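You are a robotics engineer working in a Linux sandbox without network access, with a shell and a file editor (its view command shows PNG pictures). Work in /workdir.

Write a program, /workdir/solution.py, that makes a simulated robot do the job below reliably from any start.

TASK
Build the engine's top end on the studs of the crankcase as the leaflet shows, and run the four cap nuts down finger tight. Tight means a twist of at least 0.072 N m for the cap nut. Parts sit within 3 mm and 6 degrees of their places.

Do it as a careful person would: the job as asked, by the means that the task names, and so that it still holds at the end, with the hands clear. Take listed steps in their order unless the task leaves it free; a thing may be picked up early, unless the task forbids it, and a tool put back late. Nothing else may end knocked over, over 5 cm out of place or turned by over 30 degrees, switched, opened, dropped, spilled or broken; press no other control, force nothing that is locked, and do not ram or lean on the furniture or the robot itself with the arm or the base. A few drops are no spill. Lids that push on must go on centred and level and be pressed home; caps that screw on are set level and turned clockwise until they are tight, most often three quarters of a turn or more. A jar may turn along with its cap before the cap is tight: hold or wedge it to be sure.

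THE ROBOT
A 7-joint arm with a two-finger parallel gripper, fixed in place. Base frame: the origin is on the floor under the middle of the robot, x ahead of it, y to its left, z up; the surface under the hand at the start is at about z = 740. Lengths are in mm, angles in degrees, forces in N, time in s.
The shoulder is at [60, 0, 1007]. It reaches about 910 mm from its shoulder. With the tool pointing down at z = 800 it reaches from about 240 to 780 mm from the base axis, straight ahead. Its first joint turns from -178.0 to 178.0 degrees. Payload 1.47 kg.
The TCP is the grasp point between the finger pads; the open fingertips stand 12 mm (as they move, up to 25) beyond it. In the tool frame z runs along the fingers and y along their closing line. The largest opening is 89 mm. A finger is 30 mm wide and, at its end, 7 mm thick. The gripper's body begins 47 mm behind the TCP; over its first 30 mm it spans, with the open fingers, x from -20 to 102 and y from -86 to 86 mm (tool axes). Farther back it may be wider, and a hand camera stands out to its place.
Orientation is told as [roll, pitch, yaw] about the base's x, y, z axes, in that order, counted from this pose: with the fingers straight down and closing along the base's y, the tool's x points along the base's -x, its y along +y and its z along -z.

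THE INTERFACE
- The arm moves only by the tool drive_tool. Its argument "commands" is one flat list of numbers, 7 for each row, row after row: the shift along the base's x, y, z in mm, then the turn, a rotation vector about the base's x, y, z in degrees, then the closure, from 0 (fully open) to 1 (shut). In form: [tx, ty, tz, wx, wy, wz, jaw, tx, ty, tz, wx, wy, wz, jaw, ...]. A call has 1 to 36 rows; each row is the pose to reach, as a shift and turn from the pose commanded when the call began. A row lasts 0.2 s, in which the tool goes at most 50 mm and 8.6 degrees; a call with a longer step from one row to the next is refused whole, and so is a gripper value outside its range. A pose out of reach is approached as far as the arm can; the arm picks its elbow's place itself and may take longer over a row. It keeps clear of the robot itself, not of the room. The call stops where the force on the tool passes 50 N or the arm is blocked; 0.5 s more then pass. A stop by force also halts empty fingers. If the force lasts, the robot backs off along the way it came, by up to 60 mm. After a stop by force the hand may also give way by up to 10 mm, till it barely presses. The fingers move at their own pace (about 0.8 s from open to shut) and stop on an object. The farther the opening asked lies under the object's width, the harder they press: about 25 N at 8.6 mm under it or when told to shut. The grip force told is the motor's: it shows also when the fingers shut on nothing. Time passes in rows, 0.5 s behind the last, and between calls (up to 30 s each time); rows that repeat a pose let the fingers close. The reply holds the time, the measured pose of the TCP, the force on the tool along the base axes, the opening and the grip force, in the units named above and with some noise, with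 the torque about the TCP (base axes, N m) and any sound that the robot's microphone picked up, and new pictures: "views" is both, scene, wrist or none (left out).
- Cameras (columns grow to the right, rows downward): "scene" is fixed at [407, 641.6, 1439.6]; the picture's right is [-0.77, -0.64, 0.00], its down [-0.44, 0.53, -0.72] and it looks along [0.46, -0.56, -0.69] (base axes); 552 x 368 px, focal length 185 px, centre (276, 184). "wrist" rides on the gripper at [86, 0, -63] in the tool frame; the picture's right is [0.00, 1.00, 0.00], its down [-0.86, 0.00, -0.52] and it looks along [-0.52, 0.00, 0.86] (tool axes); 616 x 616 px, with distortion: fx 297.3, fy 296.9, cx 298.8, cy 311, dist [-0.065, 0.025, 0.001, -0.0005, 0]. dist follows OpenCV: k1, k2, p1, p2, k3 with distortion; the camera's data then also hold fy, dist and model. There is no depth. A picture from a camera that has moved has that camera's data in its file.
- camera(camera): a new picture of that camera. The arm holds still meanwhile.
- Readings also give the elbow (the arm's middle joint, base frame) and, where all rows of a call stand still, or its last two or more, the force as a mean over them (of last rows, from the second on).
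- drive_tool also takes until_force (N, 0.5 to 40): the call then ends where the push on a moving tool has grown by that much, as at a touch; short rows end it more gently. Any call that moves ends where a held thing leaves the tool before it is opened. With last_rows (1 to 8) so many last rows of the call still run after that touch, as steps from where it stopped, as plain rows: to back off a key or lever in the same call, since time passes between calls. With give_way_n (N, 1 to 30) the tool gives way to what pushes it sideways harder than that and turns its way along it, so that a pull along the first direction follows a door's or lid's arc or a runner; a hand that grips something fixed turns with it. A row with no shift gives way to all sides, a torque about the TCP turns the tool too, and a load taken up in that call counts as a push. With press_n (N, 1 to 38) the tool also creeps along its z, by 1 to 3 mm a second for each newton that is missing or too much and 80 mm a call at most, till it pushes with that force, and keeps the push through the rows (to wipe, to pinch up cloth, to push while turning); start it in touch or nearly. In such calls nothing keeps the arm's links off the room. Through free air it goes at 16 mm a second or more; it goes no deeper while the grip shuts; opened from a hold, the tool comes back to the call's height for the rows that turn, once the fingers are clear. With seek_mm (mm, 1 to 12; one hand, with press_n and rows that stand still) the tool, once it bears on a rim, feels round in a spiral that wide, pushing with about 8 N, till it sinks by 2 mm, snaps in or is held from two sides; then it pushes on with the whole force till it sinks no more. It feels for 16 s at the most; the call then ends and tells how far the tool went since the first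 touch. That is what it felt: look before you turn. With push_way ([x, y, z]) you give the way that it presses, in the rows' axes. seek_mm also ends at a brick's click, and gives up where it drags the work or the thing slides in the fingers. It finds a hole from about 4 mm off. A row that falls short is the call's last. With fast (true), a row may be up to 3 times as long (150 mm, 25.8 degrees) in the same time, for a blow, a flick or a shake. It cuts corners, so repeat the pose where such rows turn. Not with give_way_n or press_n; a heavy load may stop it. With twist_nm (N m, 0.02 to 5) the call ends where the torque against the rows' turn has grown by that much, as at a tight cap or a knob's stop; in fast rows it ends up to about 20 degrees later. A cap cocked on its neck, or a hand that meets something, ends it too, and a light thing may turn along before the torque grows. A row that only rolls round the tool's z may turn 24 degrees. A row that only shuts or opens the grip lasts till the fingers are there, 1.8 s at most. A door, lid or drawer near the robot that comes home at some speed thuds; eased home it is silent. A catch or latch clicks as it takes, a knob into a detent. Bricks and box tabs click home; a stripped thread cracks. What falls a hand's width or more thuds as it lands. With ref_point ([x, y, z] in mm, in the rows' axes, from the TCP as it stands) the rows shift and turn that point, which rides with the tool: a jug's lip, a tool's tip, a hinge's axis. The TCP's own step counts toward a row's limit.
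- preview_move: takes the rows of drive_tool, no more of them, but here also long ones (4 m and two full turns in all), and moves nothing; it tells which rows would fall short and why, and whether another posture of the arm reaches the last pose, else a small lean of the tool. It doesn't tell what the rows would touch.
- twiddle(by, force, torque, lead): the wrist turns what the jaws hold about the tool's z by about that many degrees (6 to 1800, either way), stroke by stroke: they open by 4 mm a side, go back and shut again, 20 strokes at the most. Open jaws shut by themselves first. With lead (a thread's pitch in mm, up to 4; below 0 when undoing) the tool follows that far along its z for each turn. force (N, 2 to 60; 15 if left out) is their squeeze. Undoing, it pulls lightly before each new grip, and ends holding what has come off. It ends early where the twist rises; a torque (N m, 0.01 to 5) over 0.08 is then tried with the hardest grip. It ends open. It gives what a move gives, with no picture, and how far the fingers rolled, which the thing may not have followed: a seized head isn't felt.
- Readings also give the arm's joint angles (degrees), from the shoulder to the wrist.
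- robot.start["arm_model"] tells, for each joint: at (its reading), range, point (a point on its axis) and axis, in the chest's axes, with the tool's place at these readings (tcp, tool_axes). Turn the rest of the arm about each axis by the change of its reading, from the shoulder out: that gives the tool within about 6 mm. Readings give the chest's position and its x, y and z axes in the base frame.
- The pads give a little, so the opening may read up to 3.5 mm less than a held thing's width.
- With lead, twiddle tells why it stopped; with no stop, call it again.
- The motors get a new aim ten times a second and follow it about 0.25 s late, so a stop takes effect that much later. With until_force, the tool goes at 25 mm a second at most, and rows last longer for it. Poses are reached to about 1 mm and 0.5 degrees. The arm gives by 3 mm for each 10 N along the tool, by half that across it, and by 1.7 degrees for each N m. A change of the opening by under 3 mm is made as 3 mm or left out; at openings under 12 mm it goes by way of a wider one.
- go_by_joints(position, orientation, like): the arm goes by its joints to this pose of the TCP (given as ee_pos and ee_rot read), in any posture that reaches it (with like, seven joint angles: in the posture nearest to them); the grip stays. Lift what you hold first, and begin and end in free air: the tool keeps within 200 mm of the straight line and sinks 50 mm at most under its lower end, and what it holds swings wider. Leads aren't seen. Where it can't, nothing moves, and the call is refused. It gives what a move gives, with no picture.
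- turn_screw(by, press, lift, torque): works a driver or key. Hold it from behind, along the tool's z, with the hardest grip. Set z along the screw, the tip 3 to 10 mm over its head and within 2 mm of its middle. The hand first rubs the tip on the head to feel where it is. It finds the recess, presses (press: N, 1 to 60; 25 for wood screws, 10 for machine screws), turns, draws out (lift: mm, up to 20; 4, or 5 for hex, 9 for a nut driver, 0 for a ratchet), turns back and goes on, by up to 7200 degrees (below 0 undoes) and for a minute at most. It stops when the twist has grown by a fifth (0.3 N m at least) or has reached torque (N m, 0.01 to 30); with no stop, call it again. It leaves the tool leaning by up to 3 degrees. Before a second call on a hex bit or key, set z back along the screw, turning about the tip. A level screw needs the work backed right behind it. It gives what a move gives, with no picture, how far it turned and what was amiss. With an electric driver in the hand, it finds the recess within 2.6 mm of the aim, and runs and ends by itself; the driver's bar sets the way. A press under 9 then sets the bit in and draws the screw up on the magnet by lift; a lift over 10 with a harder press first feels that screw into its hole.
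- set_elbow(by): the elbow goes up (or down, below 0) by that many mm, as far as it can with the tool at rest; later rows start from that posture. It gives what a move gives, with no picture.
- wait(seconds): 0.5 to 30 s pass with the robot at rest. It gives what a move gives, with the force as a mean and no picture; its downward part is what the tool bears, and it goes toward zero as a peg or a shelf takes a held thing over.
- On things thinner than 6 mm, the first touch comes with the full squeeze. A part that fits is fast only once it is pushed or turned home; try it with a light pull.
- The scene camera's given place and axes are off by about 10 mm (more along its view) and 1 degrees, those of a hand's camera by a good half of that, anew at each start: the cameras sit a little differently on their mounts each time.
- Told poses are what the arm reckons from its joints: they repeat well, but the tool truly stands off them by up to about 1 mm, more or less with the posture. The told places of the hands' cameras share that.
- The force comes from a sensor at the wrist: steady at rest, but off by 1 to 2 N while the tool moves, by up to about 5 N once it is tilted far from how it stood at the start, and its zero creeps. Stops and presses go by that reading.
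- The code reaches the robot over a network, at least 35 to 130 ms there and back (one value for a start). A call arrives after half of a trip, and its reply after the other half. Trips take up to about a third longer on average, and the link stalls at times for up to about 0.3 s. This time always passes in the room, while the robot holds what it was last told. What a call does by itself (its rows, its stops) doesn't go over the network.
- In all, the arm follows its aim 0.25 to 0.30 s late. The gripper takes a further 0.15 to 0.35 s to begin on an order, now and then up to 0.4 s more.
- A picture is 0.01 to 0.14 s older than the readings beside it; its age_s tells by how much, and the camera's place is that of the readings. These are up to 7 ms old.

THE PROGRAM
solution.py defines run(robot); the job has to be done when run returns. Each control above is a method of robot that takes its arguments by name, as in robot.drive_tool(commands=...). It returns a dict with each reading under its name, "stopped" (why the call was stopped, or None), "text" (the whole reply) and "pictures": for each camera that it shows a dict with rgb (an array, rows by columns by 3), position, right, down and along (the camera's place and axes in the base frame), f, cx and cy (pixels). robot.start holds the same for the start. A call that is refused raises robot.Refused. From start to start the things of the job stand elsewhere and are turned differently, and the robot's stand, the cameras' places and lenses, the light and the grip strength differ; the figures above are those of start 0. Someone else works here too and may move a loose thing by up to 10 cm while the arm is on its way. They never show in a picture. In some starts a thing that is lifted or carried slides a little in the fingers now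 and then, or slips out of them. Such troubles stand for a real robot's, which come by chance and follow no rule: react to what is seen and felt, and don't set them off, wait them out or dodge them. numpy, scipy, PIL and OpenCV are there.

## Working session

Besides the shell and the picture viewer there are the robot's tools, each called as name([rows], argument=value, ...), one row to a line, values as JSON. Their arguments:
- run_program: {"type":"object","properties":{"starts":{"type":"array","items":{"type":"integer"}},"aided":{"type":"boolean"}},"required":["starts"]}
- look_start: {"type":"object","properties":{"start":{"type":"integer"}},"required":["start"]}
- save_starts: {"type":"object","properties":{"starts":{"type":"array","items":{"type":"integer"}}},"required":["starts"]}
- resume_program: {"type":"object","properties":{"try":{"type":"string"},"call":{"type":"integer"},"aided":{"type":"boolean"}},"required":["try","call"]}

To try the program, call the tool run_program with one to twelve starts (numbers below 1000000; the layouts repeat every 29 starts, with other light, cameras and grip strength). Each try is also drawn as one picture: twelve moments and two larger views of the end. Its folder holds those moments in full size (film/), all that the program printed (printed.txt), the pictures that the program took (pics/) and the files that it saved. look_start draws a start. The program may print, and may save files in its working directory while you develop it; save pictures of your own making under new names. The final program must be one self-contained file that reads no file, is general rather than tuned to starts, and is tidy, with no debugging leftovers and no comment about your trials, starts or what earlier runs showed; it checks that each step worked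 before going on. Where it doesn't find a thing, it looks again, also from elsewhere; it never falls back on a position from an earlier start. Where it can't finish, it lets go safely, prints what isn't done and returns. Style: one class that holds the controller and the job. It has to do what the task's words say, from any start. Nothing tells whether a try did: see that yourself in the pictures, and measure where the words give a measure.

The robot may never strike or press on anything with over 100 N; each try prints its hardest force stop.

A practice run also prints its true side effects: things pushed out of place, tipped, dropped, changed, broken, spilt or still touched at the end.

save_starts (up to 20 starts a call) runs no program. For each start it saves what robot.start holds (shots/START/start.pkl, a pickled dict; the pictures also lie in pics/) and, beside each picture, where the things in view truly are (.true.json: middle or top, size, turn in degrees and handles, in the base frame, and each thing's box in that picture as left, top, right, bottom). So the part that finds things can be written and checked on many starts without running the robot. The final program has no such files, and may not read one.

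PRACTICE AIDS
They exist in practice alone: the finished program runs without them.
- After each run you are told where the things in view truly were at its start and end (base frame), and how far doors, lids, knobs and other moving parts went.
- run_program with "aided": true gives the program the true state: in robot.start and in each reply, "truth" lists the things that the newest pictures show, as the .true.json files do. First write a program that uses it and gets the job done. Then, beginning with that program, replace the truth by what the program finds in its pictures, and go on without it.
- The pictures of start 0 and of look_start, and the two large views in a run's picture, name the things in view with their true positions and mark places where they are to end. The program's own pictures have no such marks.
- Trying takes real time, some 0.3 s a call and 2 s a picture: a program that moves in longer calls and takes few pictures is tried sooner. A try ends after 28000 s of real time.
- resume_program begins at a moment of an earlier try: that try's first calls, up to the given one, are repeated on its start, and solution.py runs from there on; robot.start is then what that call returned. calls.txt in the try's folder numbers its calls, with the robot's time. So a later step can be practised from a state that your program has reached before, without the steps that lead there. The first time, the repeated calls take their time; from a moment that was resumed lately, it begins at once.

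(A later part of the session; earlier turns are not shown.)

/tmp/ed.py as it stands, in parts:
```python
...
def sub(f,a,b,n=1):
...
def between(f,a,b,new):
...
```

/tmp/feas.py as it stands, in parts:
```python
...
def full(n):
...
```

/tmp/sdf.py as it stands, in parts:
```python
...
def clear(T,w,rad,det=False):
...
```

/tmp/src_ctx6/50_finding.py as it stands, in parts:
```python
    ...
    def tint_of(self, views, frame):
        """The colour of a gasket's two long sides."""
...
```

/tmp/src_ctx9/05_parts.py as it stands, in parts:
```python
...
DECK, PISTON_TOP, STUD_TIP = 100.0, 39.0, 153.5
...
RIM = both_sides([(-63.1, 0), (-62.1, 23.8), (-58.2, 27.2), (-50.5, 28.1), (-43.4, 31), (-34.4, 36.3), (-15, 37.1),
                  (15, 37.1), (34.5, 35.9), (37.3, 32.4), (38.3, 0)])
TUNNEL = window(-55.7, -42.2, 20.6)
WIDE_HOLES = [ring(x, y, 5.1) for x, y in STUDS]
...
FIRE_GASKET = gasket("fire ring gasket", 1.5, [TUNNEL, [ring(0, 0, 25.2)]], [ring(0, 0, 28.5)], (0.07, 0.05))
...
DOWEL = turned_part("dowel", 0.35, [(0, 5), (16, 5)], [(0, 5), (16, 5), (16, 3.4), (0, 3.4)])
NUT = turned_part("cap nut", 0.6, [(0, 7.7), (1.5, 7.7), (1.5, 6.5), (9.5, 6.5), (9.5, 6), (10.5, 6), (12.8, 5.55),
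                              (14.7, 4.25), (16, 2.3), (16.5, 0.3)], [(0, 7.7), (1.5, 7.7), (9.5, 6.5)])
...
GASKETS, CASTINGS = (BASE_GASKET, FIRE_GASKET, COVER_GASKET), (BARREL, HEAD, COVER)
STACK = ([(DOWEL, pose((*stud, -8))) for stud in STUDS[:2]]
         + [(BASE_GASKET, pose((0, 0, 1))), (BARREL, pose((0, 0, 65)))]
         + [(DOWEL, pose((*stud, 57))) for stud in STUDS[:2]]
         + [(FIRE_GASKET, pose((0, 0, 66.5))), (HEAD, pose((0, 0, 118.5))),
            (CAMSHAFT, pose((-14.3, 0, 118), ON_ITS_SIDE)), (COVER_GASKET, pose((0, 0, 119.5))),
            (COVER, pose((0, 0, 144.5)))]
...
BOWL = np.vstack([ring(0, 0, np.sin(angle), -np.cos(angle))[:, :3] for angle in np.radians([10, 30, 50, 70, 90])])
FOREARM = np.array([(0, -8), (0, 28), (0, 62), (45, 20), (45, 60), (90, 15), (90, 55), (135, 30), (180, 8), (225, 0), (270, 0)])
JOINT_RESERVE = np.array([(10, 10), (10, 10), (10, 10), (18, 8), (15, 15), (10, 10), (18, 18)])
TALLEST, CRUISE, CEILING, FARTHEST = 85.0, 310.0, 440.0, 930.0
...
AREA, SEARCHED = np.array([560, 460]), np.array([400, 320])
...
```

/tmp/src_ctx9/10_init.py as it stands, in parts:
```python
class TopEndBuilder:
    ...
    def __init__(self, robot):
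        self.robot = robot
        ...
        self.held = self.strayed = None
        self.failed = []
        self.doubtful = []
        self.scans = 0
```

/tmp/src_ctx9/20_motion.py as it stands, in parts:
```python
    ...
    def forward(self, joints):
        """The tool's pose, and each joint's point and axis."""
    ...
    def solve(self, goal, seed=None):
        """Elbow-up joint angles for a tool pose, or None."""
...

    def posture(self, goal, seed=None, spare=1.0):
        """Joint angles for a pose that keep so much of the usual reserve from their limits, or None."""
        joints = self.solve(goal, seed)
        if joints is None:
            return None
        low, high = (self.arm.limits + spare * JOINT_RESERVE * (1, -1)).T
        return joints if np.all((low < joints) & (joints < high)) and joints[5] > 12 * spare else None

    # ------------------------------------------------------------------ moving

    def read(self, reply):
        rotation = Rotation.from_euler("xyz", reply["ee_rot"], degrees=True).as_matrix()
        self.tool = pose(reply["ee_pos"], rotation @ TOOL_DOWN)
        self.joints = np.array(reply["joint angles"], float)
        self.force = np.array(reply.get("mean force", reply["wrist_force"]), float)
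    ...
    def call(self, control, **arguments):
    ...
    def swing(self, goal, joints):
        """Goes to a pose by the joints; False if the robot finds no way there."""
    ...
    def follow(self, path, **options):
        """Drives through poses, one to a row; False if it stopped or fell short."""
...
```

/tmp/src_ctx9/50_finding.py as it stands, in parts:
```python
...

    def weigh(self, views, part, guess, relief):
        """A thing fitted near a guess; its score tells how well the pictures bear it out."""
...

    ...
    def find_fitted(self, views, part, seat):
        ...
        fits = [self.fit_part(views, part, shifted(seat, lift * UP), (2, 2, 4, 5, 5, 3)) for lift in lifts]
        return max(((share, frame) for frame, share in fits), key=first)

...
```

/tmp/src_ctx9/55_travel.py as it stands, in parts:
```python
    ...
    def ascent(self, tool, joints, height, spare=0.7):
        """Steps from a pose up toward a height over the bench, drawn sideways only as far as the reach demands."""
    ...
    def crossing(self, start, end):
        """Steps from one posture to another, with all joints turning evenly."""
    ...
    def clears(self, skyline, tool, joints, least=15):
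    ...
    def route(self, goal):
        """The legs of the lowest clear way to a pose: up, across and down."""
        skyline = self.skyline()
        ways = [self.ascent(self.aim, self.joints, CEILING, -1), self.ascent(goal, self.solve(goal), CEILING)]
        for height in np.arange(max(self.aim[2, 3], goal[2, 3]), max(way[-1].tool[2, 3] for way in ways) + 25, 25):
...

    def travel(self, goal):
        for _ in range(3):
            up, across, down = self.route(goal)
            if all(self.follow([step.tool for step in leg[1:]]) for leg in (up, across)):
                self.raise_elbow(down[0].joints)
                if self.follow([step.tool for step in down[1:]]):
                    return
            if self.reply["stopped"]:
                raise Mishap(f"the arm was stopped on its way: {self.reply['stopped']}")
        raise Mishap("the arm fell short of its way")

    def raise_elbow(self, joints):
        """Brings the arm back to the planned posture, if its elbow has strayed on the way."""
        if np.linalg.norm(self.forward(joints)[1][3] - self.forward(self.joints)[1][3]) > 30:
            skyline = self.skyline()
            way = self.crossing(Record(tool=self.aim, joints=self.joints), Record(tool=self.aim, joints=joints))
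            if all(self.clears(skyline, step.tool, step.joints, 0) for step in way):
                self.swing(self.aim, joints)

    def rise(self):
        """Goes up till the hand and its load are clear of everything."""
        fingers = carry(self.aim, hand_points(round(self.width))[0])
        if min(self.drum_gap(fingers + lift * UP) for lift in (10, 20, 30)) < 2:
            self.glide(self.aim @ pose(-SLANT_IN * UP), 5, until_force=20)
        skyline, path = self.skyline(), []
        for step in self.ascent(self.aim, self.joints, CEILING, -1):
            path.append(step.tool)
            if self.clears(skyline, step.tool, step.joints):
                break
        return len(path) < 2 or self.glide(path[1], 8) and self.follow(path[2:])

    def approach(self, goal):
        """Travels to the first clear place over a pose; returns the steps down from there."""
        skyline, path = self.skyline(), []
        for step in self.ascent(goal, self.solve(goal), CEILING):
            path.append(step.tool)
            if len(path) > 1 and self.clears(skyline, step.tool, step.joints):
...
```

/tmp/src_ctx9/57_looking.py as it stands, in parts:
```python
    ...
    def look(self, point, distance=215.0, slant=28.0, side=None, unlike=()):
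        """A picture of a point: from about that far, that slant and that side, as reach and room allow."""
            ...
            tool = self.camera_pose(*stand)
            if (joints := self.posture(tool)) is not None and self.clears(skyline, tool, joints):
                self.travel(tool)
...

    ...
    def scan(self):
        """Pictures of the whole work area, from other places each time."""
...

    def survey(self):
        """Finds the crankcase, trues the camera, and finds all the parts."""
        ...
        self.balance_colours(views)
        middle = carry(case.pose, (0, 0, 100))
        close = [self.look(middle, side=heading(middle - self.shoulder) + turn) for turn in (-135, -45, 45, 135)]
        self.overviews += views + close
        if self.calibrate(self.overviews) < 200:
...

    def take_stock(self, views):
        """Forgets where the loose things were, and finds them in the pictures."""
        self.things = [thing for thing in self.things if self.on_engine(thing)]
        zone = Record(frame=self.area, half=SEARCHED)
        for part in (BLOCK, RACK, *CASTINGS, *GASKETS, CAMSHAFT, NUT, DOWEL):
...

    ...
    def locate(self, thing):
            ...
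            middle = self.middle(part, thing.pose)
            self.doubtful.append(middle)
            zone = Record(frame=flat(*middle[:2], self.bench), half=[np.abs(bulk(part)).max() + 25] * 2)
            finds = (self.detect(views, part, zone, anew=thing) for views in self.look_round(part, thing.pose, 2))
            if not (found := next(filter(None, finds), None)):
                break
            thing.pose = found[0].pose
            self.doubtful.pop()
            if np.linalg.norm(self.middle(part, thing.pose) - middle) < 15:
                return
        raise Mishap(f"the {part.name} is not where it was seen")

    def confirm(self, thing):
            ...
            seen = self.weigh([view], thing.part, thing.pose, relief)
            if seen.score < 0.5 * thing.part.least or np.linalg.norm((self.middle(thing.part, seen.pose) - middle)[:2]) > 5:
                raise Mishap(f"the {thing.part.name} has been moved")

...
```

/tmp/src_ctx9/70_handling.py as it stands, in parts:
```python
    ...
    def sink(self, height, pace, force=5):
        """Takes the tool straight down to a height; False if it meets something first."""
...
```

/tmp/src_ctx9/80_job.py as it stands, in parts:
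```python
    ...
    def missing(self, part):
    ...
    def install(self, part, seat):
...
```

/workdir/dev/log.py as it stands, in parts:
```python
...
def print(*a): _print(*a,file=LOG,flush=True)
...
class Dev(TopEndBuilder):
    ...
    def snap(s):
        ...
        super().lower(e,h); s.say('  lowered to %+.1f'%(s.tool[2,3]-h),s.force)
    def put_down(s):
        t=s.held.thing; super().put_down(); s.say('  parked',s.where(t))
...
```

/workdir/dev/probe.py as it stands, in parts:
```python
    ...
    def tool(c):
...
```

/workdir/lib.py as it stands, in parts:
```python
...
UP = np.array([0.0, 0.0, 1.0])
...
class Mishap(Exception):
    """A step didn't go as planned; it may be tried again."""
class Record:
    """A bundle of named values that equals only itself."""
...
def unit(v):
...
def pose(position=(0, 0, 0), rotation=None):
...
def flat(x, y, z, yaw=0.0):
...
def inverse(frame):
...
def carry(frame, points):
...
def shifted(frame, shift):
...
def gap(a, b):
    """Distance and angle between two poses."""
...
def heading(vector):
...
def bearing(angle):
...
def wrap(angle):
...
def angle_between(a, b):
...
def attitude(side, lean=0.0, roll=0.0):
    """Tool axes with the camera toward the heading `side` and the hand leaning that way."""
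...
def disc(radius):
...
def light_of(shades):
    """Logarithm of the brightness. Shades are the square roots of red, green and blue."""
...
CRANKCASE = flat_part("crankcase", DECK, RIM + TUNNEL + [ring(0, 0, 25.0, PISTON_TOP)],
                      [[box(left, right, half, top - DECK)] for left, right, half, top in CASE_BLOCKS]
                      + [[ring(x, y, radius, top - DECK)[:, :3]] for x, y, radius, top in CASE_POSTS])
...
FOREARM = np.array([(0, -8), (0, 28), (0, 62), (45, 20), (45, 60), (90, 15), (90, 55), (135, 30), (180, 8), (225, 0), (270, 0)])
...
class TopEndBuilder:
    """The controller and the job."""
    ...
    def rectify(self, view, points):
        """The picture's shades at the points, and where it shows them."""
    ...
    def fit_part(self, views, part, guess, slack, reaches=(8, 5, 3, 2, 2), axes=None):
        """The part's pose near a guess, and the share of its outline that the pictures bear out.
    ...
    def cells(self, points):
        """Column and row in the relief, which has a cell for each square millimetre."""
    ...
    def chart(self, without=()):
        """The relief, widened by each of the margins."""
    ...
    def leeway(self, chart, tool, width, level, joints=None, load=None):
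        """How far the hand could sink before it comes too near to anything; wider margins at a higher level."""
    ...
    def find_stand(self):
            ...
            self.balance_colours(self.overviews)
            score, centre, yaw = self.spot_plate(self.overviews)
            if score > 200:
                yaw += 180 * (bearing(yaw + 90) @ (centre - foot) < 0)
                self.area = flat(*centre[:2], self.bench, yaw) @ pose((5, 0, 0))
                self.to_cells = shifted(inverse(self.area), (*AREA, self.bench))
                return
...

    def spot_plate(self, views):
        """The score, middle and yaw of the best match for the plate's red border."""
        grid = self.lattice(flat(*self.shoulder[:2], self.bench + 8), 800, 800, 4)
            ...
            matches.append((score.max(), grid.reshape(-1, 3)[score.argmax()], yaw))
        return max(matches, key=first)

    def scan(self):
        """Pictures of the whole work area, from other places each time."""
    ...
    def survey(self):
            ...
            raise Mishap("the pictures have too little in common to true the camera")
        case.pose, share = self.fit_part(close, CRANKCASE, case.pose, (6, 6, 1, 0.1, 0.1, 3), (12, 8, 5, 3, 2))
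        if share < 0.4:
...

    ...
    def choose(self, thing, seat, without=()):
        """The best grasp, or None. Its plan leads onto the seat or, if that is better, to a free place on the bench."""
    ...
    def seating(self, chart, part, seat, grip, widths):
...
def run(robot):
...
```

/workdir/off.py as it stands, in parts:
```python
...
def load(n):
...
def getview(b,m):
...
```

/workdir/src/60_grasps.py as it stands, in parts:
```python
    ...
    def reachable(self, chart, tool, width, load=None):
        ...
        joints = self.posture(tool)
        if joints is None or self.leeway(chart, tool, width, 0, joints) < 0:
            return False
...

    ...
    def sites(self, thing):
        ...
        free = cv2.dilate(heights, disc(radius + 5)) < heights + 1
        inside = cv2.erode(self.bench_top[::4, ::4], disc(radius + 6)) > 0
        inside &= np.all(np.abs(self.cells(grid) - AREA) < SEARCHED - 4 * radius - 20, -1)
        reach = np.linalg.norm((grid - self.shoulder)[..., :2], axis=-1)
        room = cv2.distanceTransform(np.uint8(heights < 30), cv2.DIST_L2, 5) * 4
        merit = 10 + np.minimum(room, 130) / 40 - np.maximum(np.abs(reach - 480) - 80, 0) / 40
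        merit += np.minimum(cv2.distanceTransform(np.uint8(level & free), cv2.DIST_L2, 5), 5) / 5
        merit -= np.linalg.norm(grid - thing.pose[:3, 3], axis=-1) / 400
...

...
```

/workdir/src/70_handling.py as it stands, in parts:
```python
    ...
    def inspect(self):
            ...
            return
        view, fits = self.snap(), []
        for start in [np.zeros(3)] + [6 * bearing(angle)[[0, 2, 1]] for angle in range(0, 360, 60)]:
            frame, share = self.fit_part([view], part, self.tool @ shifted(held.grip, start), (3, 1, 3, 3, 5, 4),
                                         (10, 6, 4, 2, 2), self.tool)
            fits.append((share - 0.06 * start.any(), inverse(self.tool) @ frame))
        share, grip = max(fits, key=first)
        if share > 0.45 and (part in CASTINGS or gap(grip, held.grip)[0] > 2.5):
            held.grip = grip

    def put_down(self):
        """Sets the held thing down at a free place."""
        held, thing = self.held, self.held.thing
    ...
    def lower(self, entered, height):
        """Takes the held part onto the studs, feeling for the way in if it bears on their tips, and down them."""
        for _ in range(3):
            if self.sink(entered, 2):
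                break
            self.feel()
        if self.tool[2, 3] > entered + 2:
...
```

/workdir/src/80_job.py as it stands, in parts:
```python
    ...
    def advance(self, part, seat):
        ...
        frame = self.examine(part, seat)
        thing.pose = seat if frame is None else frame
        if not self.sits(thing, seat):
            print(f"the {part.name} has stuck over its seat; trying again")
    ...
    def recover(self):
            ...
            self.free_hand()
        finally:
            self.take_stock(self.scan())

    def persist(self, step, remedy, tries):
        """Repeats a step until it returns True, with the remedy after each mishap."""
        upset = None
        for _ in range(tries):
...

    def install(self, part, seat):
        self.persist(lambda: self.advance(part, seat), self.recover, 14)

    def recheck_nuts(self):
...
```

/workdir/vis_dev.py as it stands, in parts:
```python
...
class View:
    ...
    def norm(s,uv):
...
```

View /workdir/v/n1.png

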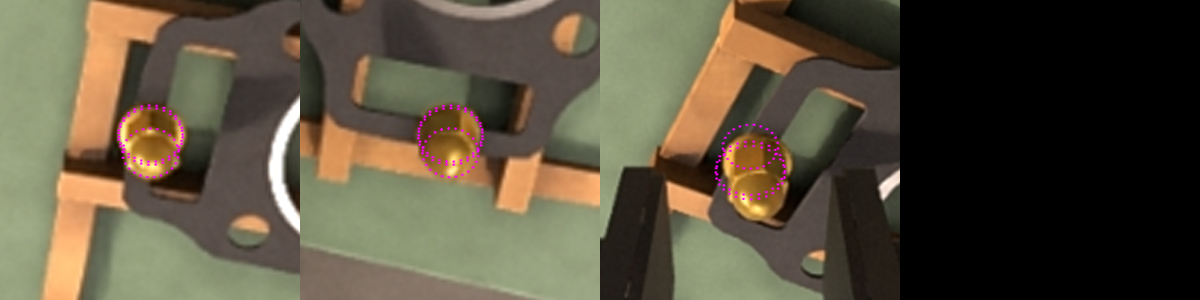

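```bash
cd /workdir; cat > /tmp/e1.py <<'E'
import sys; sys.path.insert(0,'/tmp')
from ed import *
# 1
sub('57_looking.py','''            self.doubtful.append(middle)
            zone = Record''','''            zone = Record''')
sub('57_looking.py','''            thing.pose = found[0].pose
            self.doubtful.pop()
''','''            thing.pose = found[0].pose
''')
sub('57_looking.py','''                return
        raise Mishap(f"the {part.name} is not where it was seen")''','''                return
        self.doubtful.append(middle)
        raise Mishap(f"the {part.name} is not where it was seen")''')
# 2
between('70_handling.py','''        view, fits = self.snap(), []
''','''    def put_down''','''        view, fits = self.snap(), []
        as_taken = self.fit_part([view], part, self.tool @ held.grip, (0.4, 0.3, 0.4, 0.4, 0.7, 0.4), (2, 2), self.tool)[1]
        for start in [np.zeros(3)] + [6 * bearing(angle)[[0, 2, 1]] for angle in range(0, 360, 60)]:
            frame, share = self.fit_part([view], part, self.tool @ shifted(held.grip, start), (3, 1, 3, 3, 5, 4),
                                         (10, 6, 4, 2, 2), self.tool)
            fits.append((share - 0.06 * start.any(), inverse(self.tool) @ frame))
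        share, grip = max(fits, key=first)
        if share > 0.45 and (part in CASTINGS or as_taken < 0.33 and gap(grip, held.grip)[0] > 2.5):
            held.grip = grip

''')
# 3
sub('70_handling.py','''        """Takes the held part onto the studs, feeling for the way in if it bears on their tips, and down them."""
        for _ in range(3):
            if self.sink(entered, 2):
                break
''','''        """Takes the held part onto the studs and down them; a rigid one that bears on their tips feels its way in."""
        for _ in range(3):
            if self.sink(entered, 2) or self.held.thing.part.tint:
                break
''')
# 4
sub('50_finding.py','''    def weigh(self, views''','''    def lined(self, views, part, frame):
        """Whether a gasket's colour shows round its rim; the grey one is darker than the metal under it."""
        spots = carry(frame, RIM_BAND)
        shades = np.vstack([shades[seen] for shades, seen in (self.rectify(view, spots) for view in views)])
        alike = np.linalg.norm(tint_of(shades) - part.tint, axis=1) < 0.2
        return np.sum(alike & ((light_of(shades) < 4.5) | (part is not FIRE_GASKET))) > 0.4 * len(shades)

    def weigh(self, views''')
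sub('50_finding.py','''        return max(((share, frame) for frame, share in fits), key=first)''',
'''        return max(((share * (not part.tint or self.lined(views, part, frame)), frame) for frame, share in fits), key=first)''')
sub('05_parts.py','''TUNNEL = window''','''RIM_BAND = np.vstack(RIM)[:, :3] * (0.94, 0.91, 1) - (0.7, 0, 0)
TUNNEL = window''')
sub('80_job.py','''        thing.pose = seat if frame is None else frame
''','''        if frame is None and part not in (DOWEL, NUT):
            self.things.remove(thing)
            self.strayed = part
            raise Mishap(f"the {part.name} is not seen on its seat")
        thing.pose = seat if frame is None else frame
''')
# 5
between('20_motion.py','''    def posture(''','''    # ------------------------------------------------------------------ moving''','''    def posture(self, goal, seed=None, spare=1.0):
        """Joint angles for a pose that keep so much of the usual reserve from limits and a straight wrist, or None."""
        joints = self.solve(goal, seed)
        if joints is None or not spare:
            return joints
        low, high = (self.arm.limits + spare * JOINT_RESERVE * (1, -1)).T
        bent = joints[5] > spare * (12 + 0.6 * max(abs(joints[4]) - 30, 0))
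        return joints if bent and np.all((low < joints) & (joints < high)) else None

    def barred(self, tool):
        """Whether the arm has lately failed to get to a pose much like this one."""
        return any(np.linalg.norm(tool[:2, 3] - other[:2, 3]) < 60 and gap(tool, other)[1] < 20 for other in self.unreached)

''')
sub('55_travel.py','CEILING, -1)','CEILING, 0)',2)
sub('05_parts.py','[(10, 10), (10, 10), (10, 10), (18, 8),','[(57, 57), (10, 10), (10, 10), (18, 15),')
between('55_travel.py','''    def travel(''','''    def rise(''','''    def travel(self, goal):
        for attempt in range(3):
            if attempt == 2 or self.joints[5] < 0:
                self.untangle()
            up, across, down = self.route(goal)
            if all(self.follow([step.tool for step in leg[1:]]) for leg in (up, across)):
                self.raise_elbow(down[0].joints)
                if self.joints[5] > 0 and self.follow([step.tool for step in down[1:]]):
                    return
            if self.reply["stopped"]:
                break
        self.unreached.append(goal)
        raise Mishap(f"the arm did not get where it was sent: {self.reply['stopped'] or 'it fell short'}")

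    def untangle(self):
        """Goes high up and takes the arm's usual posture."""
        self.follow([step.tool for step in self.ascent(self.aim, self.joints, CEILING, 0)[1:]])
        side = np.clip(heading(self.aim[:3, 3] - self.shoulder), -100, 100)
        goal = pose(self.shoulder * (1, 1, 0) + 450 * bearing(side) + (self.bench + CEILING) * UP, attitude(side))
        if self.clears(self.skyline(), shifted(self.aim, -50 * UP), self.joints):
            self.swing(goal, self.solve(goal))

    def raise_elbow(self, joints):
        """Brings the arm back to the planned posture, if its elbow has strayed on the way."""
        stray = self.forward(joints)[1][3] - self.forward(self.joints)[1][3]
        if np.linalg.norm(stray) < 30:
            return
        skyline = self.skyline()
        way = self.crossing(Record(tool=self.aim, joints=self.joints), Record(tool=self.aim, joints=joints))
        free = all(self.clears(skyline, step.tool, step.joints, 0)
                   and np.linalg.norm((step.tool[:3, 3] - self.shoulder)[:2]) > 200 for step in way)
        if not (free and self.swing(self.aim, joints)) and stray[2] > 10:
            with contextlib.suppress(Mishap):
                self.call("set_elbow", by=float(stray[2]))

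''')
sub('10_init.py','''        self.failed = []
''','''        self.failed = []
        self.unreached = []
''')
sub('60_grasps.py','''        if joints is None or self.leeway(chart, tool, width, 0, joints) < 0:''','''        if joints is None or self.barred(tool) or self.leeway(chart, tool, width, 0, joints) < 0:''')
sub('57_looking.py','''            if (joints := self.posture(tool)) is not None and self.clears(skyline, tool, joints):''','''            joints = None if self.barred(tool) else self.posture(tool)
            if joints is not None and self.clears(skyline, tool, joints):''')
sub('80_job.py','''    def install(self, part, seat):
''','''    def install(self, part, seat):
        self.unreached.clear()
''')
# 6
sub('05_parts.py','''FOREARM = np.array([(0, -8), (0, 28), (0, 62), (45, 20), (45, 60), (90, 15), (90, 55), (135, 30), (180, 8), (225, 0), (270, 0)])''',
'''FOREARM = np.array([(0, 28), (0, 62), (45, 20), (45, 60), (90, 15), (90, 55), (135, 30), (180, 8), (225, 0), (270, 0)]
                   + [(along, -8) for along in (0, 30, 60, 90, 135, 180)])''')
# 7
sub('60_grasps.py','''        inside = cv2.erode(self.bench_top[::4, ::4], disc(radius + 6)) > 0
        inside &= np.all(np.abs(self.cells(grid) - AREA) < SEARCHED - 4 * radius - 20, -1)
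''','''        edge = cv2.distanceTransform(self.bench_top[::4, ::4], cv2.DIST_L2, 5) * 4
        inside = (edge > 4 * radius + 24) & np.all(np.abs(self.cells(grid) - AREA) < SEARCHED - 4 * radius - 20, -1)
''')
sub('60_grasps.py','''        merit = 10 + np.minimum(room, 130) / 40 - np.maximum(np.abs(reach - 480) - 80, 0) / 40
''','''        merit = 8 + (np.minimum(room, 130) + np.minimum(edge, 110) - np.maximum(np.abs(reach - 480) - 80, 0)) / 40
''')
# 8
sub('57_looking.py','''            if seen.score < 0.5 * thing.part.least or np.linalg.norm((self.middle(thing.part, seen.pose) - middle)[:2]) > 5:''',
'''            aside = np.cross(self.middle(thing.part, seen.pose) - middle, unit(middle - view.eye[:3, 3]))
            if seen.score < 0.5 * thing.part.least or np.linalg.norm(aside) > 4.5:''')
# 9
sub('57_looking.py','''        middle = carry(case.pose, (0, 0, 100))
        close = [self.look(middle, side=heading(middle - self.shoulder) + turn) for turn in (-135, -45, 45, 135)]
''','''        close = self.scan_engine()
''')
sub('57_looking.py','''    def survey(self):''','''    def scan_engine(self):
        """Pictures of the crankcase and what stands close round it, from four sides."""
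        middle = carry(self.area, (0, 0, DECK + 100))
        return [self.look(middle, side=heading(middle - self.shoulder) + turn) for turn in (-135, -45, 45, 135)]

    def survey(self):''')
sub('80_job.py','''        finally:
            self.take_stock(self.scan())
''','''        finally:
            views = self.scan()
            self.take_stock(views)
        if any(self.missing(part) for part, _ in STACK):
            self.take_stock(views + self.scan_engine())
''')
E
python3 /tmp/e1.py && ./mk.sh log.py && python3 -c "import lib" ; cat par.sh; cat /tmp/feas.py | head -50; grep -n "deck is not" -B3 -A6 runs/042_start92/log.txt | cut -c1-200
```

```text
par () 
{ 
    ( python3 "$@" 0 1 2 3 4 5 6 7 > /tmp/o1 2>&1 & python3 "$@" 8 10 12 14 16 17 18 19 > /tmp/o2 2>&1;
    wait );
    cat /tmp/o1 /tmp/o2
}
import sys; sys.path.insert(0,'/workdir'); sys.path.insert(0,'/tmp')
from off import *
np.set_printoptions(precision=1,suppress=True,linewidth=200)
P={p.name:p for p in list(PARTS.values())+[CRANKCASE]}
def full(n):
    b=load(n); b.area=b.E
    T,b.ground,b.bench_top=pickle.load(open('/tmp/full%d.pk'%n,'rb'))
    b.things=[Record(part=P[k],pose=p,relaid=0) for k,p in T]; b.engine=b.things[0].pose; b.built=[]; b.drums=Record(part=DRUMS,pose=b.engine); b.things.append(b.drums)
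    for t in b.things:
        if t.part is CAMSHAFT: t.pose[2,3]+=1.5
        if t.part is NUT:
            d,q=compare(b,t,b.TR)
            if q['tilt']<20: t.pose=pose(np.r_[q['centre'][:2],q['foot_top_z'][0]])
    return b
class Sim(TopEndBuilder):
    def locate(s,t): pass
    def recover(s): pass
    def survey(s): return True
    def free_hand(s): pass
    def take(s,t,g):
        lean,roll=np.degrees(np.arcsin(g.tool[2,:2])); s.g=g; s.t=t
        s.out+=' %s%.0f%s/%.1f'%(t.part.name[0]+t.part.name[-1],-lean+0,'r%.0f'%roll if abs(roll)>4 else '',g.cost)
    def put_on(s,seat): s.t.pose=seat; return True
    def examine(s,p,seat): return None
    def recheck_nuts(s): pass
    def install(s,p,seat):
        if not s.built: s.out+=' ||'
        super().install(p,seat)
    def put_down(b):
        t,g=b.t,b.g
        pl=b.parking(b.chart([t]),t.part,b.sites(t),g.grip,g.widths); t.relaid+=1; F=pl.rest
        if t.part in(NUT,DOWEL):
            tl=angle_between(F[:3,2],UP); b.out+='P%.0f'%tl; z=carry(F,bulk(t.part))[:,2].min()
            F=pose(np.r_[F[:2,3],z]) if tl<40 else pose(np.r_[F[:2,3],z+7.6],spin(UP*heading(F[:3,2]))@spin((0,98,0)))
        else: b.out+='P'
        t.pose=F
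    def roll_out(s,t,T,pinch,stroke):
        s.out+=' [ROLL]'; t.pose=shifted(t.pose,pinch-3*unit(pinch)+stroke/2)
    def drag(s,t):
        t0=time.time(); tool,shift=s.dragging(t); lean,roll=np.degrees(np.arcsin(tool[2,:2]))
        s.out+=' [DRAG %s %s by %s lean %.0f roll %.0f %.0fs]'%(t.part.name,carry(inverse(s.area),t.pose[:3,3]),s.area[:3,:3].T@shift,-lean,roll,time.time()-t0); t.pose=shifted(t.pose,shift)
        t.pose[2,3]+=s.lookup(s.relief([t]),t.pose[:3,3])-carry(t.pose,bulk(t.part))[:,2].min()
if __name__=='__main__':
  for n in map(int,sys.argv[1:]):
    b=full(n); b.__class__=Sim; b.out='%2d r%3.0f|'%(n,np.linalg.norm((b.engine[:3,3]-b.shoulder)[:2])); t0=time.time()
    import io
    with contextlib.redirect_stdout(io.StringIO()) as o: b.work()
    print(b.out,'%.0fs'%(time.time()-t0),o.getvalue().replace('The top end is built and its four cap nuts are tight.','').strip()[:300],flush=True)
1-  87 cal 2702
2:the crankcase's deck is not made out; trying again
3- 174 cal 14700
4- 174 stock bk0.99 rk0.76 bl0.98 hd0.97 cr0.95 bt0.88 ft0.92 ct0.95 ct0.62 ct0.90 ct0.86 ct0.86 ct0.78 dl0.80 dl0.72 dl0.69 dl0.66
5- 174 engine [479.9 399.8 840. ] -90.01
6- 174 == dowel #82 real 342
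7- 223   locate dowel [90, 100, 0] r605 moved 0.4 true-est [-0.9 -0.3  0.3] tilt 0/1
8- 223   take dowel lean -0 roll 0 open 23 cost 6.1 seat 
```

```bash
cd /workdir; sed -i 's/def examine(s,p,seat): return None/def examine(s,p,seat): return seat/' /tmp/feas.py; cat > /tmp/s1.py <<'E'
import sys,glob,pickle; sys.path.insert(0,'/workdir')
from off import *
for d in sorted(glob.glob('/workdir/runs/04[12]*')):
    D=pickle.load(open(d+'/meta.pk','rb'))
    for m in D['meta']:
        if m['things']:
            F=m['things'][0][1]; print(d[-9:],carry(inverse(D['engine']),F[:3,3]),'%.1f'%wrap(heading(F[:3,0])-heading(D['engine'][:3,0])),'y·out %.0f'%angle_between(D['engine'][:3,1],(D['engine'][:3,3]-(60,0,0))*(1,1,0))); break
E
python3 /tmp/s1.py; . ./par.sh; par /tmp/feas.py
```

```text
1_start59 [-1.04 -1.79  0.  ] -0.1 y·out 18
1_start64 [-5.64 -0.12  0.  ] 0.1 y·out 40
1_start65 [-1.87  3.99  0.  ] -0.2 y·out 13
1_start67 [-5.86  0.44  0.  ] 3.1 y·out 15
1_start69 [2.01 4.06 0.  ] 3.0 y·out 6
1_start70 [-6.56  4.52  0.  ] 3.2 y·out 39
1_start71 [-3.82  0.01  0.  ] 2.9 y·out 4
1_start73 [0.12 1.6  0.  ] -3.0 y·out 1
1_start74 [-1.21  1.87  0.  ] -0.0 y·out 6
1_start76 [-2.61 -1.63  0.  ] -2.9 y·out 36
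1_start77 [6.75 2.5  0.  ] -2.9 y·out 24
_start102 [-5.26  1.49  0.  ] -3.0 y·out 1
_start105 [-1.47 -7.24  0.  ] -3.0 y·out 36
_start106 [-1.   -0.03  0.  ] 3.0 y·out 24
2_start87 [-2.28 -3.85  0.  ] 3.0 y·out 26
2_start88 [-1.6 -1.7  0. ] 0.1 y·out 18
2_start89 [-3.4  -4.28  0.  ] 3.2 y·out 22
2_start90 [-0.88 -1.89  0.  ] -0.0 y·out 18
2_start91 [-5.05  2.33  0.  ] 3.1 y·out 6
2_start92 [-11.29 -19.89   0.  ] 0.0 y·out 44
2_start95 [3.16 1.98 0.  ] 0.0 y·out 6
2_start98 [0.11 1.25 0.  ] -0.1 y·out 6
 0 r465| ct30/9.7P0 || dl0/6.0 dl0/5.9 bt35/3.5 bl0/3.7 dl0/1.1 dl-12/1.5 ft35/3.4 hd0/0.6 ct-0/1.6 ct-0/1.8 cr0/0.6 ct0/0.0 ct0/0.0 ct0/7.4P0 ct0/0.0 ct12/8.0P0 ct0/0.0 57s 
 1 r493| ct4/23.0P0 dl12/12.7P0 || dl30/4.3 dl-40/4.2 bt35/3.6 bl0/3.5 dl0/0.7 dl0/1.1 ft-45/3.4 hd0/0.4 ct0/0.6 ct-0/1.8 cr10/1.8 ct0/0.0 ct0/0.0 ct0/10.4P0 ct0/0.0 ct0/16.2P120 ct15/17.8P20 ct0/0.2 67s 
 2 r524| [DRAG cover gasket [-246.7   86.8   13.5] by [ 41.3 -59.    0. ] lean -0 roll 0 2s] || dl36/4.2 dl0/6.0 bt35/3.5 bl0/3.7 dl0/1.1 dl12/8.1 ft-0/8.5 hd-0/0.6 ct0/0.5 35s the cover gasket can't be got at; trying again
the cover gasket can't be got at; trying again
the cover gasket can't be got at; trying again
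the cover gasket can't be got at; trying again
the cover gasket can't be got at; trying again
the cover gasket can't be got at; trying again
the cover gasket c
 3 r493| || dl30/4.2 dl30/4.4 ct0/7.0P0 bt35/3.5 bl0/3.7 dl0/1.1 dl12/2.0 ct0/7.0P0 ct0/7.0P0 ft-0/8.4 hd0/0.5 ct0/1.8 ct-0/1.9 cr0/0.5 ct0/0.1 ct0/0.1 ct0/0.1 ct12/8.0P0 ct0/0.1 42s 
 4 r473| || dl0/5.9 dl0/6.0 ct15/12.1P bt39/4.0 bl-1/3.7 dl0/0.7 dl0/1.1 ft-44/3.5 hd-0/0.5 ct0/1.0 ct-0/2.0 cr-0/0.5 ct12/8.8P0 ct0/0.1 ct15/14.5P20 ct0/0.0 ct25/14.6P10 ct0/0.1 ct0/15.6P20 ct0/0.0 64s 
 5 r580| || dl-40/4.4 dl-40/4.4 ct-0/9.0P bt-0/24.7 bl0/3.8 dl0/0.7 dl12/4.4 ct-24/9.0P0 ft39/22.3 hd0/0.7 ct0/0.6 ct-45/9.8 cr0/0.7 ct0/0.2 ct0/0.1 ct-30/9.7P0 ct0/0.2 ct15/12.2P20 ct0/0.1 56s 
 6 r546| || dl24/4.8 dl30/4.8 bt35/3.7 bl0/3.4 dl0/0.8 dl0/1.1 ft39/3.1 hd0/1.1 ct9/6.0 ct0/1.7 cr15/8.3 ct0/0.0 ct-12/8.0P0 ct0/0.0 ct12/8.0P0 ct0/0.0 ct-25/14.3P20 ct0/0.0 62s 
 7 r432| || dl36/4.2 dl-40/4.3 bt35/3.6 bl-0/3.7 dl0/0.7 dl12/1.7 ct0/7.0P0 ft35/3.4 hd0/0.5 ct0/1.1 ct-0/1.8 cr0/0.9 ct0/0.1 ct12/8.0P0 ct0/0.1 ct12/8.0P0 ct0/0.1 ct0/10.4P0 ct0/0.0 70s 
 8 r472| || dl0/5.9 dl0/6.0 bt35/3.6 bl0/3.6 dl0/0.7 dl0/0.7 ct0/7.0P0 ft-44/3.5 hd-0/0.5 ct-15r6/2.9 ct0/1.9 cr0/0.5 ct0/0.2 ct12/8.0P0 ct0/0.1 ct0/12.3P30 ct0/0.0 ct0/12.3P30 ct0/0.2 51s 
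10 r487| || dl30/4.2 dl30/4.6 bt0/24.9 bl0/3.6 dl0/0.7 dl0/0.7 ft0/8.6 hd0/0.4 ct0/3.6 ct0/7.0P0 ct0/1.9 cr0/0.4 ct0/0.1 ct0/0.5 ct0/9.0P0 ct0/0.1 ct12/13.2P0 ct0/0.1 43s 
12 r565| [DRAG cover [147.9 175.3  25.3] by [-79.5 -42.3   0. ] lean -45 roll 0 3s] || dl0/6.0 dl30/4.7 bt35/3.7 bl0/3.4 dl24/5.7 dl-60/10.2 ft-45/3.3 hd-0/0.3 ct0r-7/3.4 ct0/1.7 cr10r-8/4.9 ct0/1.2 ct12/8.0P0 ct0/0.0 ct0/8.2P0 ct0/0.1 ct35r-8/29.3P98 ct15/18.5P20 ct0/0.0 62s 
14 r580| || dl-40/4.3 dl-40/4.8 bt-0/24.7 bl1/3.8 dl0/0.7 dl0/1.2 ft39/22.3 hd-0/0.7 ct0/0.6 ct-45/9.8 cr0/0.7 ct0/0.4 ct0/8.2P0 ct0/0.1 ct0/13.6P30 ct0/0.1 ct-45/14.5P20 ct0/0.1 43s 
16 r473| [DRAG cap nut [-268.9   73.2    8.1] by [-2.7 -1.4  0. ] lean -0 roll 0 4s] || dl-40/4.5 dl24/4.8 bt35/3.5 bl0/3.6 dl0/1.1 dl12/1.9 ft-45/3.4 hd-0/0.5 ct-15/5.5 ct-0/1.9 cr-0/0.5 ct0/0.0 ct0/0.2 ct0/0.0 ct0/17.1P30 ct0/0.0 43s 
17 r596| [DRAG cover [229.4 111.8  24.6] by [-55.4 -70.9   0. ] lean -0 roll -24 3s] || dl0/6.0 dl-40/4.3 ct0/7.0P0 bt35/3.7 bl-1/3.5 dl0/1.1 dl36/4.4 ft-45/3.3 hd0r8/3.5 ct0/1.0 ct0/7.0P0 ct0/1.8 cr-10/2.5 ct0/0.0 ct0/0.0 ct0/7.8P0 ct0/0.1 ct0/13.8P30 ct0/0.0 58s 
18 r604| [ROLL] [ROLL] dl8r-10/18.0P0 || dl0/6.0 dl-50/5.3 bt35/3.7 bl-10/5.1 dl0/0.7 dl0/1.8 ct0/7.0P0 ft-45/3.3 hd-20/3.2 ct-30/7.2 ct-0/1.7 cr-20r8/6.4 ct0/0.0 ct0/0.0 ct0/0.0 ct0/2.6 71s 
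19 r589| || dl0/6.0 dl0/5.9 bt-0/24.8 bl0/3.7 dl0/0.7 dl-30/3.1 ft-0/8.4 hd-0/0.6 ct16/6.9 ct-36/10.0 cr0/0.6 ct0/0.0 ct0/1.3 ct12/8.0P0 ct0/0.1 ct-24/9.0P0 ct0/0.1 54s 
```

```bash
cd /workdir; cat > /tmp/e2.py <<'E'
import sys; sys.path.insert(0,'/tmp')
from ed import *
sub('57_looking.py','''            score, centre, yaw = self.spot_plate(self.overviews)
            if score > 200:
                yaw += 180 * (bearing(yaw + 90) @ (centre - foot) < 0)
                self.area = flat(*centre[:2], self.bench, yaw) @ pose((5, 0, 0))
''','''            score, self.area = self.spot_plate(self.overviews)
            if score > 200:
''')
sub('57_looking.py','''        """The score, middle and yaw of the best match for the plate's red border."""''','''        """The score of the best match for the plate's red border, and the engine's frame on the bench by it."""''')
sub('57_looking.py','''        return max(matches, key=first)

    def scan(self)''','''        score, centre, yaw = max(matches, key=first)
        yaw += 180 * (bearing(yaw + 90) @ (centre - self.shoulder) < 0)
        return score, flat(*centre[:2], self.bench, yaw) @ pose((5, 0, 0))

    def scan(self)''')
sub('57_looking.py','''        case.pose, share = self.fit_part(close, CRANKCASE, case.pose, (6''','''        guess = shifted(self.spot_plate(views + close)[1], DECK * UP)
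        case.pose, share = self.fit_part(close, CRANKCASE, guess, (6''')
E
python3 /tmp/e2.py; ./mk.sh log.py
cat > /tmp/s2.py <<'E'
import sys,glob,pickle; sys.path.insert(0,'/workdir')
from off import *
for d in sys.argv[1:]:
    b=run(d); i=[k for k,m in enumerate(b.M) if m['tag']=='scan'][0]
    V=[getview(b,m) for m in b.M[i:i+12]]
    sc,F=b.spot_plate(V); print(d,sc,carry(inverse(b.engine),F[:3,3]),'%.1f'%wrap(heading(F[:3,0])-heading(b.engine[:3,0])),b.fit_part(V[8:],CRANKCASE,shifted(F,100*UP),(6, 6, 1, 0.1, 0.1, 3), (12, 8, 5, 3, 2))[1])
E
ls -d runs/042* | xargs -n1 basename | xargs -P2 -n6 python3 /tmp/s2.py
mkdir -p /tmp/old; cat /tmp/src_ctx9/[0-9]*.py > /tmp/old/lib.py; sed "s#sys.path.insert(0,'/workdir'); #sys.path.insert(0,'/workdir'); sys.path.insert(0,'/tmp/old'); #" /tmp/feas.py > /tmp/feas_old.py; cd /tmp/old; (python3 /tmp/feas_old.py 2 5 & python3 /tmp/feas_old.py 10 19; wait)
```

```text
042_start90 476.3472 [  -0.88   -1.89 -100.  ] -0.0 0.8082557373046875
042_start91 512.1295 [  -1.04   -1.92 -100.  ] 0.1 0.8274718627929688
042_start92 426.84897 [   0.7     0.11 -100.  ] 0.0 0.8270069580078125
042_start95 493.68008 [  -0.83   -2.02 -100.  ] 0.0 0.853716552734375
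042_start98 461.09924 [  -2.73   -1.57 -100.  ] -0.1 0.8089482421875
042_start102 469.53445 [  -2.42   -1.07 -100.  ] 0.0 0.85384619140625
042_start105 434.0511 [  -1.47   -1.32 -100.  ] 0.0 0.8546317138671875
042_start106 437.12976 [  -1.    -0.3 -100. ] 0.0 0.813287109375
042_start87 485.45584 [  -2.28   -0.11 -100.  ] 0.0 0.819404541015625
042_start88 499.1823 [  -1.6   -1.7 -100. ] 0.1 0.8326321411132812
042_start89 407.81064 [  -3.41    1.11 -100.  ] 0.2 0.8104259033203125
10 r487| || dl30/4.2 dl30/4.6 bt-45/7.0 bl0/3.6 dl0/0.7 dl0/0.7 ft0/8.6 hd0/0.4 ct0/3.6 ct0/7.0P0 ct0/1.9 cr0/0.4 ct0/0.1 ct0/0.5 ct0/9.0P0 ct0/0.1 ct12/13.2P0 ct0/0.1 48s 
 2 r524| || dl36/4.2 dl36/5.6 bt35/3.5 bl0/3.7 dl0/0.7 dl0/1.1 ft-0/8.5 hd-0/0.6 ct0/0.5 ct-45/9.7 cr-0/0.6 ct0/0.0 ct0/8.2P0 ct0/0.0 ct12/8.4P0 ct0/0.0 ct-24/10.2P0 ct0/0.0 52s 
19 r589| || dl0/6.0 dl0/5.9 bt-45/4.1 bl0/3.7 dl0/0.7 dl-24/2.9 ft-0/8.4 hd-0/0.6 ct16/6.9 ct-46/9.7 cr0/0.6 ct0/0.0 ct0/1.3 ct12/8.0P0 ct0/0.1 ct-24/9.0P0 ct0/0.1 53s 
 5 r580| || dl-40/4.4 dl-40/4.4 ct-0/9.0P bt-45/4.0 bl0/3.8 dl0/0.7 dl12/4.4 ct-24/9.0P0 ft39/22.3 hd0/0.7 ct0/0.6 ct-45/9.8 cr0/0.7 ct0/0.2 ct0/0.1 ct-24/9.0P0 ct0/0.2 ct15/12.2P20 ct0/0.1 56s 
```

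```bash
cd /workdir; cat > /tmp/d1.py <<'E'
import sys; sys.path.insert(0,'/workdir'); sys.path.insert(0,'/tmp')
from feas import *
import lib
NEWF=lib.FOREARM.copy(); NEWR=lib.JOINT_RESERVE.copy(); NEWP=TopEndBuilder.posture
def oldp(self, goal, seed=None, spare=1.0):
    joints = self.solve(goal, seed)
    if joints is None: return None
    R=np.array([(10, 10), (10, 10), (10, 10), (18, 8), (15, 15), (10, 10), (18, 18)])
    low, high = (self.arm.limits + spare * R * (1, -1)).T
    return joints if np.all((low < joints) & (joints < high)) and joints[5] > 12 * spare else None
for n,k in ((2,9),(5,2),(10,2),(19,2),(5,6),(2,6),(19,6)):
    b=full(n); part,seat=STACK[k]; t=[t for t in b.things if t.part is part][0]
    b.things=[x for x in b.things if x.part not in (NUT,DOWEL) and not any(x.part is p for p,_ in STACK[:k])]+[Record(part=p,pose=b.engine@s) for p,s in STACK[:k]]
    for F,Pp in ((NEWF[:11],oldp),(NEWF,oldp),(NEWF[:11],NEWP),(NEWF,NEWP)):
        lib.FOREARM=F; TopEndBuilder.posture=Pp
        g=b.choose(t,b.engine@seat)
        if g is None: print(n,part.name,len(F),Pp.__name__,None); continue
        pl=b.seating(b.chart([t]),part,b.engine@seat,g.grip,g.widths)
        print(n,part.name,len(F),Pp.__name__,'lean %.0f cost %.1f'%(-np.degrees(np.arcsin(g.tool[2,0])),g.cost),b.solve(g.tool).round(),pl and b.solve(shifted(pl.target,pl.fall*UP)@inverse(g.grip)).round(),pl and round(pl.fall))
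E
python3 /tmp/d1.py
```

```text
2 cover gasket 11 oldp lean -45 cost 9.7 [ 83.  45.  -0.  93. -87.  23. 112.] [ 62. -14.   0. 142. -55.  15.  67.] 20
2 cover gasket 16 oldp lean -45 cost 9.7 [ 83.  45.  -0.  93. -87.  23. 112.] [ 62. -14.   0. 142. -55.  15.  67.] 20
2 cover gasket 11 posture None
2 cover gasket 16 posture None
5 base gasket 11 oldp lean -45 cost 4.0 [  67.   42.    0.   99.  108.   14. -122.] [  32.   17.    0.  123.   74.   39. -118.] 4
5 base gasket 16 oldp lean -45 cost 4.0 [  67.   42.    0.   99.  108.   14. -122.] [  32.   17.    0.  123.   74.   39. -118.] 4
5 base gasket 11 posture lean -0 cost 24.7 [ 67.  62.   0.  54.   0.  63. -19.] [ 44.  23.   0.  90.   0.  67. -46.] 96
5 base gasket 16 posture lean -0 cost 24.7 [ 67.  62.   0.  54.   0.  63. -19.] [ 44.  23.   0.  90.   0.  67. -46.] 96
10 base gasket 11 oldp lean 35 cost 3.6 [ 94.  31.  -0. 110. -22.  69. -24.] [ 61.  18.  -0. 115. -38.  64. -52.] 4
10 base gasket 16 oldp lean 35 cost 3.6 [ 94.  31.  -0. 110. -22.  69. -24.] [ 61.  18.  -0. 115. -38.  64. -52.] 4
10 base gasket 11 posture lean 35 cost 3.6 [ 94.  31.  -0. 110. -22.  69. -24.] [ 61.  18.  -0. 115. -38.  64. -52.] 4
10 base gasket 16 posture lean 35 cost 3.6 [ 94.  31.  -0. 110. -22.  69. -24.] [ 61.  18.  -0. 115. -38.  64. -52.] 4
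19 base gasket 11 oldp lean -45 cost 4.1 [  90.   34.    0.  112.   97.   27. -129.] [  53.   26.    0.  108.   58.   56. -120.] 4
19 base gasket 16 oldp lean -45 cost 4.1 [  90.   34.    0.  112.   97.   27. -129.] [  53.   26.    0.  108.   58.   56. -120.] 4
19 base gasket 11 posture lean -0 cost 24.8 [ 96.  46.   0.  84.   0.  50. -34.] [ 70.  24.  -0.  87.  -0.  68. -65.] 96
19 base gasket 16 posture lean -0 cost 24.8 [ 96.  46.   0.  84.   0.  50. -34.] [ 70.  24.  -0.  87.  -0.  68. -65.] 96
5 fire ring gasket 11 oldp lean -45 cost 22.7 [ 69.  55.  -0.  75. -59.  51. 112.] [ 51.  -0.  -0. 124. -58.  40.  92.] 69
5 fire ring gasket 16 oldp lean -45 cost 22.7 [ 69.  55.  -0.  75. -59.  51. 112.] [ 51.  -0.  -0. 124. -58.  40.  92.] 69
5 fire ring gasket 11 posture lean -45 cost 22.7 [ 69.  55.  -0.  75. -59.  51. 112.] [ 51.  -0.  -0. 124. -58.  40.  92.] 69
5 fire ring gasket 16 posture lean -45 cost 22.7 [ 69.  55.  -0.  75. -59.  51. 112.] [ 51.  -0.  -0. 124. -58.  40.  92.] 69
2 fire ring gasket 11 oldp lean -0 cost 8.5 [ 89.  45.  -0.  85.  -0.  49. -50.] [ 67.  12.  -0. 106.   0.  63. -68.] 30
2 fire ring gasket 16 oldp lean -0 cost 8.5 [ 89.  45.  -0.  85.  -0.  49. -50.] [ 67.  12.  -0. 106.   0.  63. -68.] 30
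2 fire ring gasket 11 posture lean -0 cost 8.5 [ 89.  45.  -0.  85.  -0.  49. -50.] [ 67.  12.  -0. 106.   0.  63. -68.] 30
2 fire ring gasket 16 posture lean -0 cost 8.5 [ 89.  45.  -0.  85.  -0.  49. -50.] [ 67.  12.  -0. 106.   0.  63. -68.] 30
19 fire ring gasket 11 oldp lean -0 cost 8.4 [ 89.  64.  -0.  52.   0.  64. -41.] [ 70.  24.  -0.  87.  -0.  68. -65.] 30
19 fire ring gasket 16 oldp lean -0 cost 8.4 [ 89.  64.  -0.  52.   0.  64. -41.] [ 70.  24.  -0.  87.  -0.  68. -65.] 30
19 fire ring gasket 11 posture lean -0 cost 8.4 [ 89.  64.  -0.  52.   0.  64. -41.] [ 70.  24.  -0.  87.  -0.  68. -65.] 30
19 fire ring gasket 16 posture lean -0 cost 8.4 [ 89.  64.  -0.  52.   0.  64. -41.] [ 70.  24.  -0.  87.  -0.  68. -65.] 30
```

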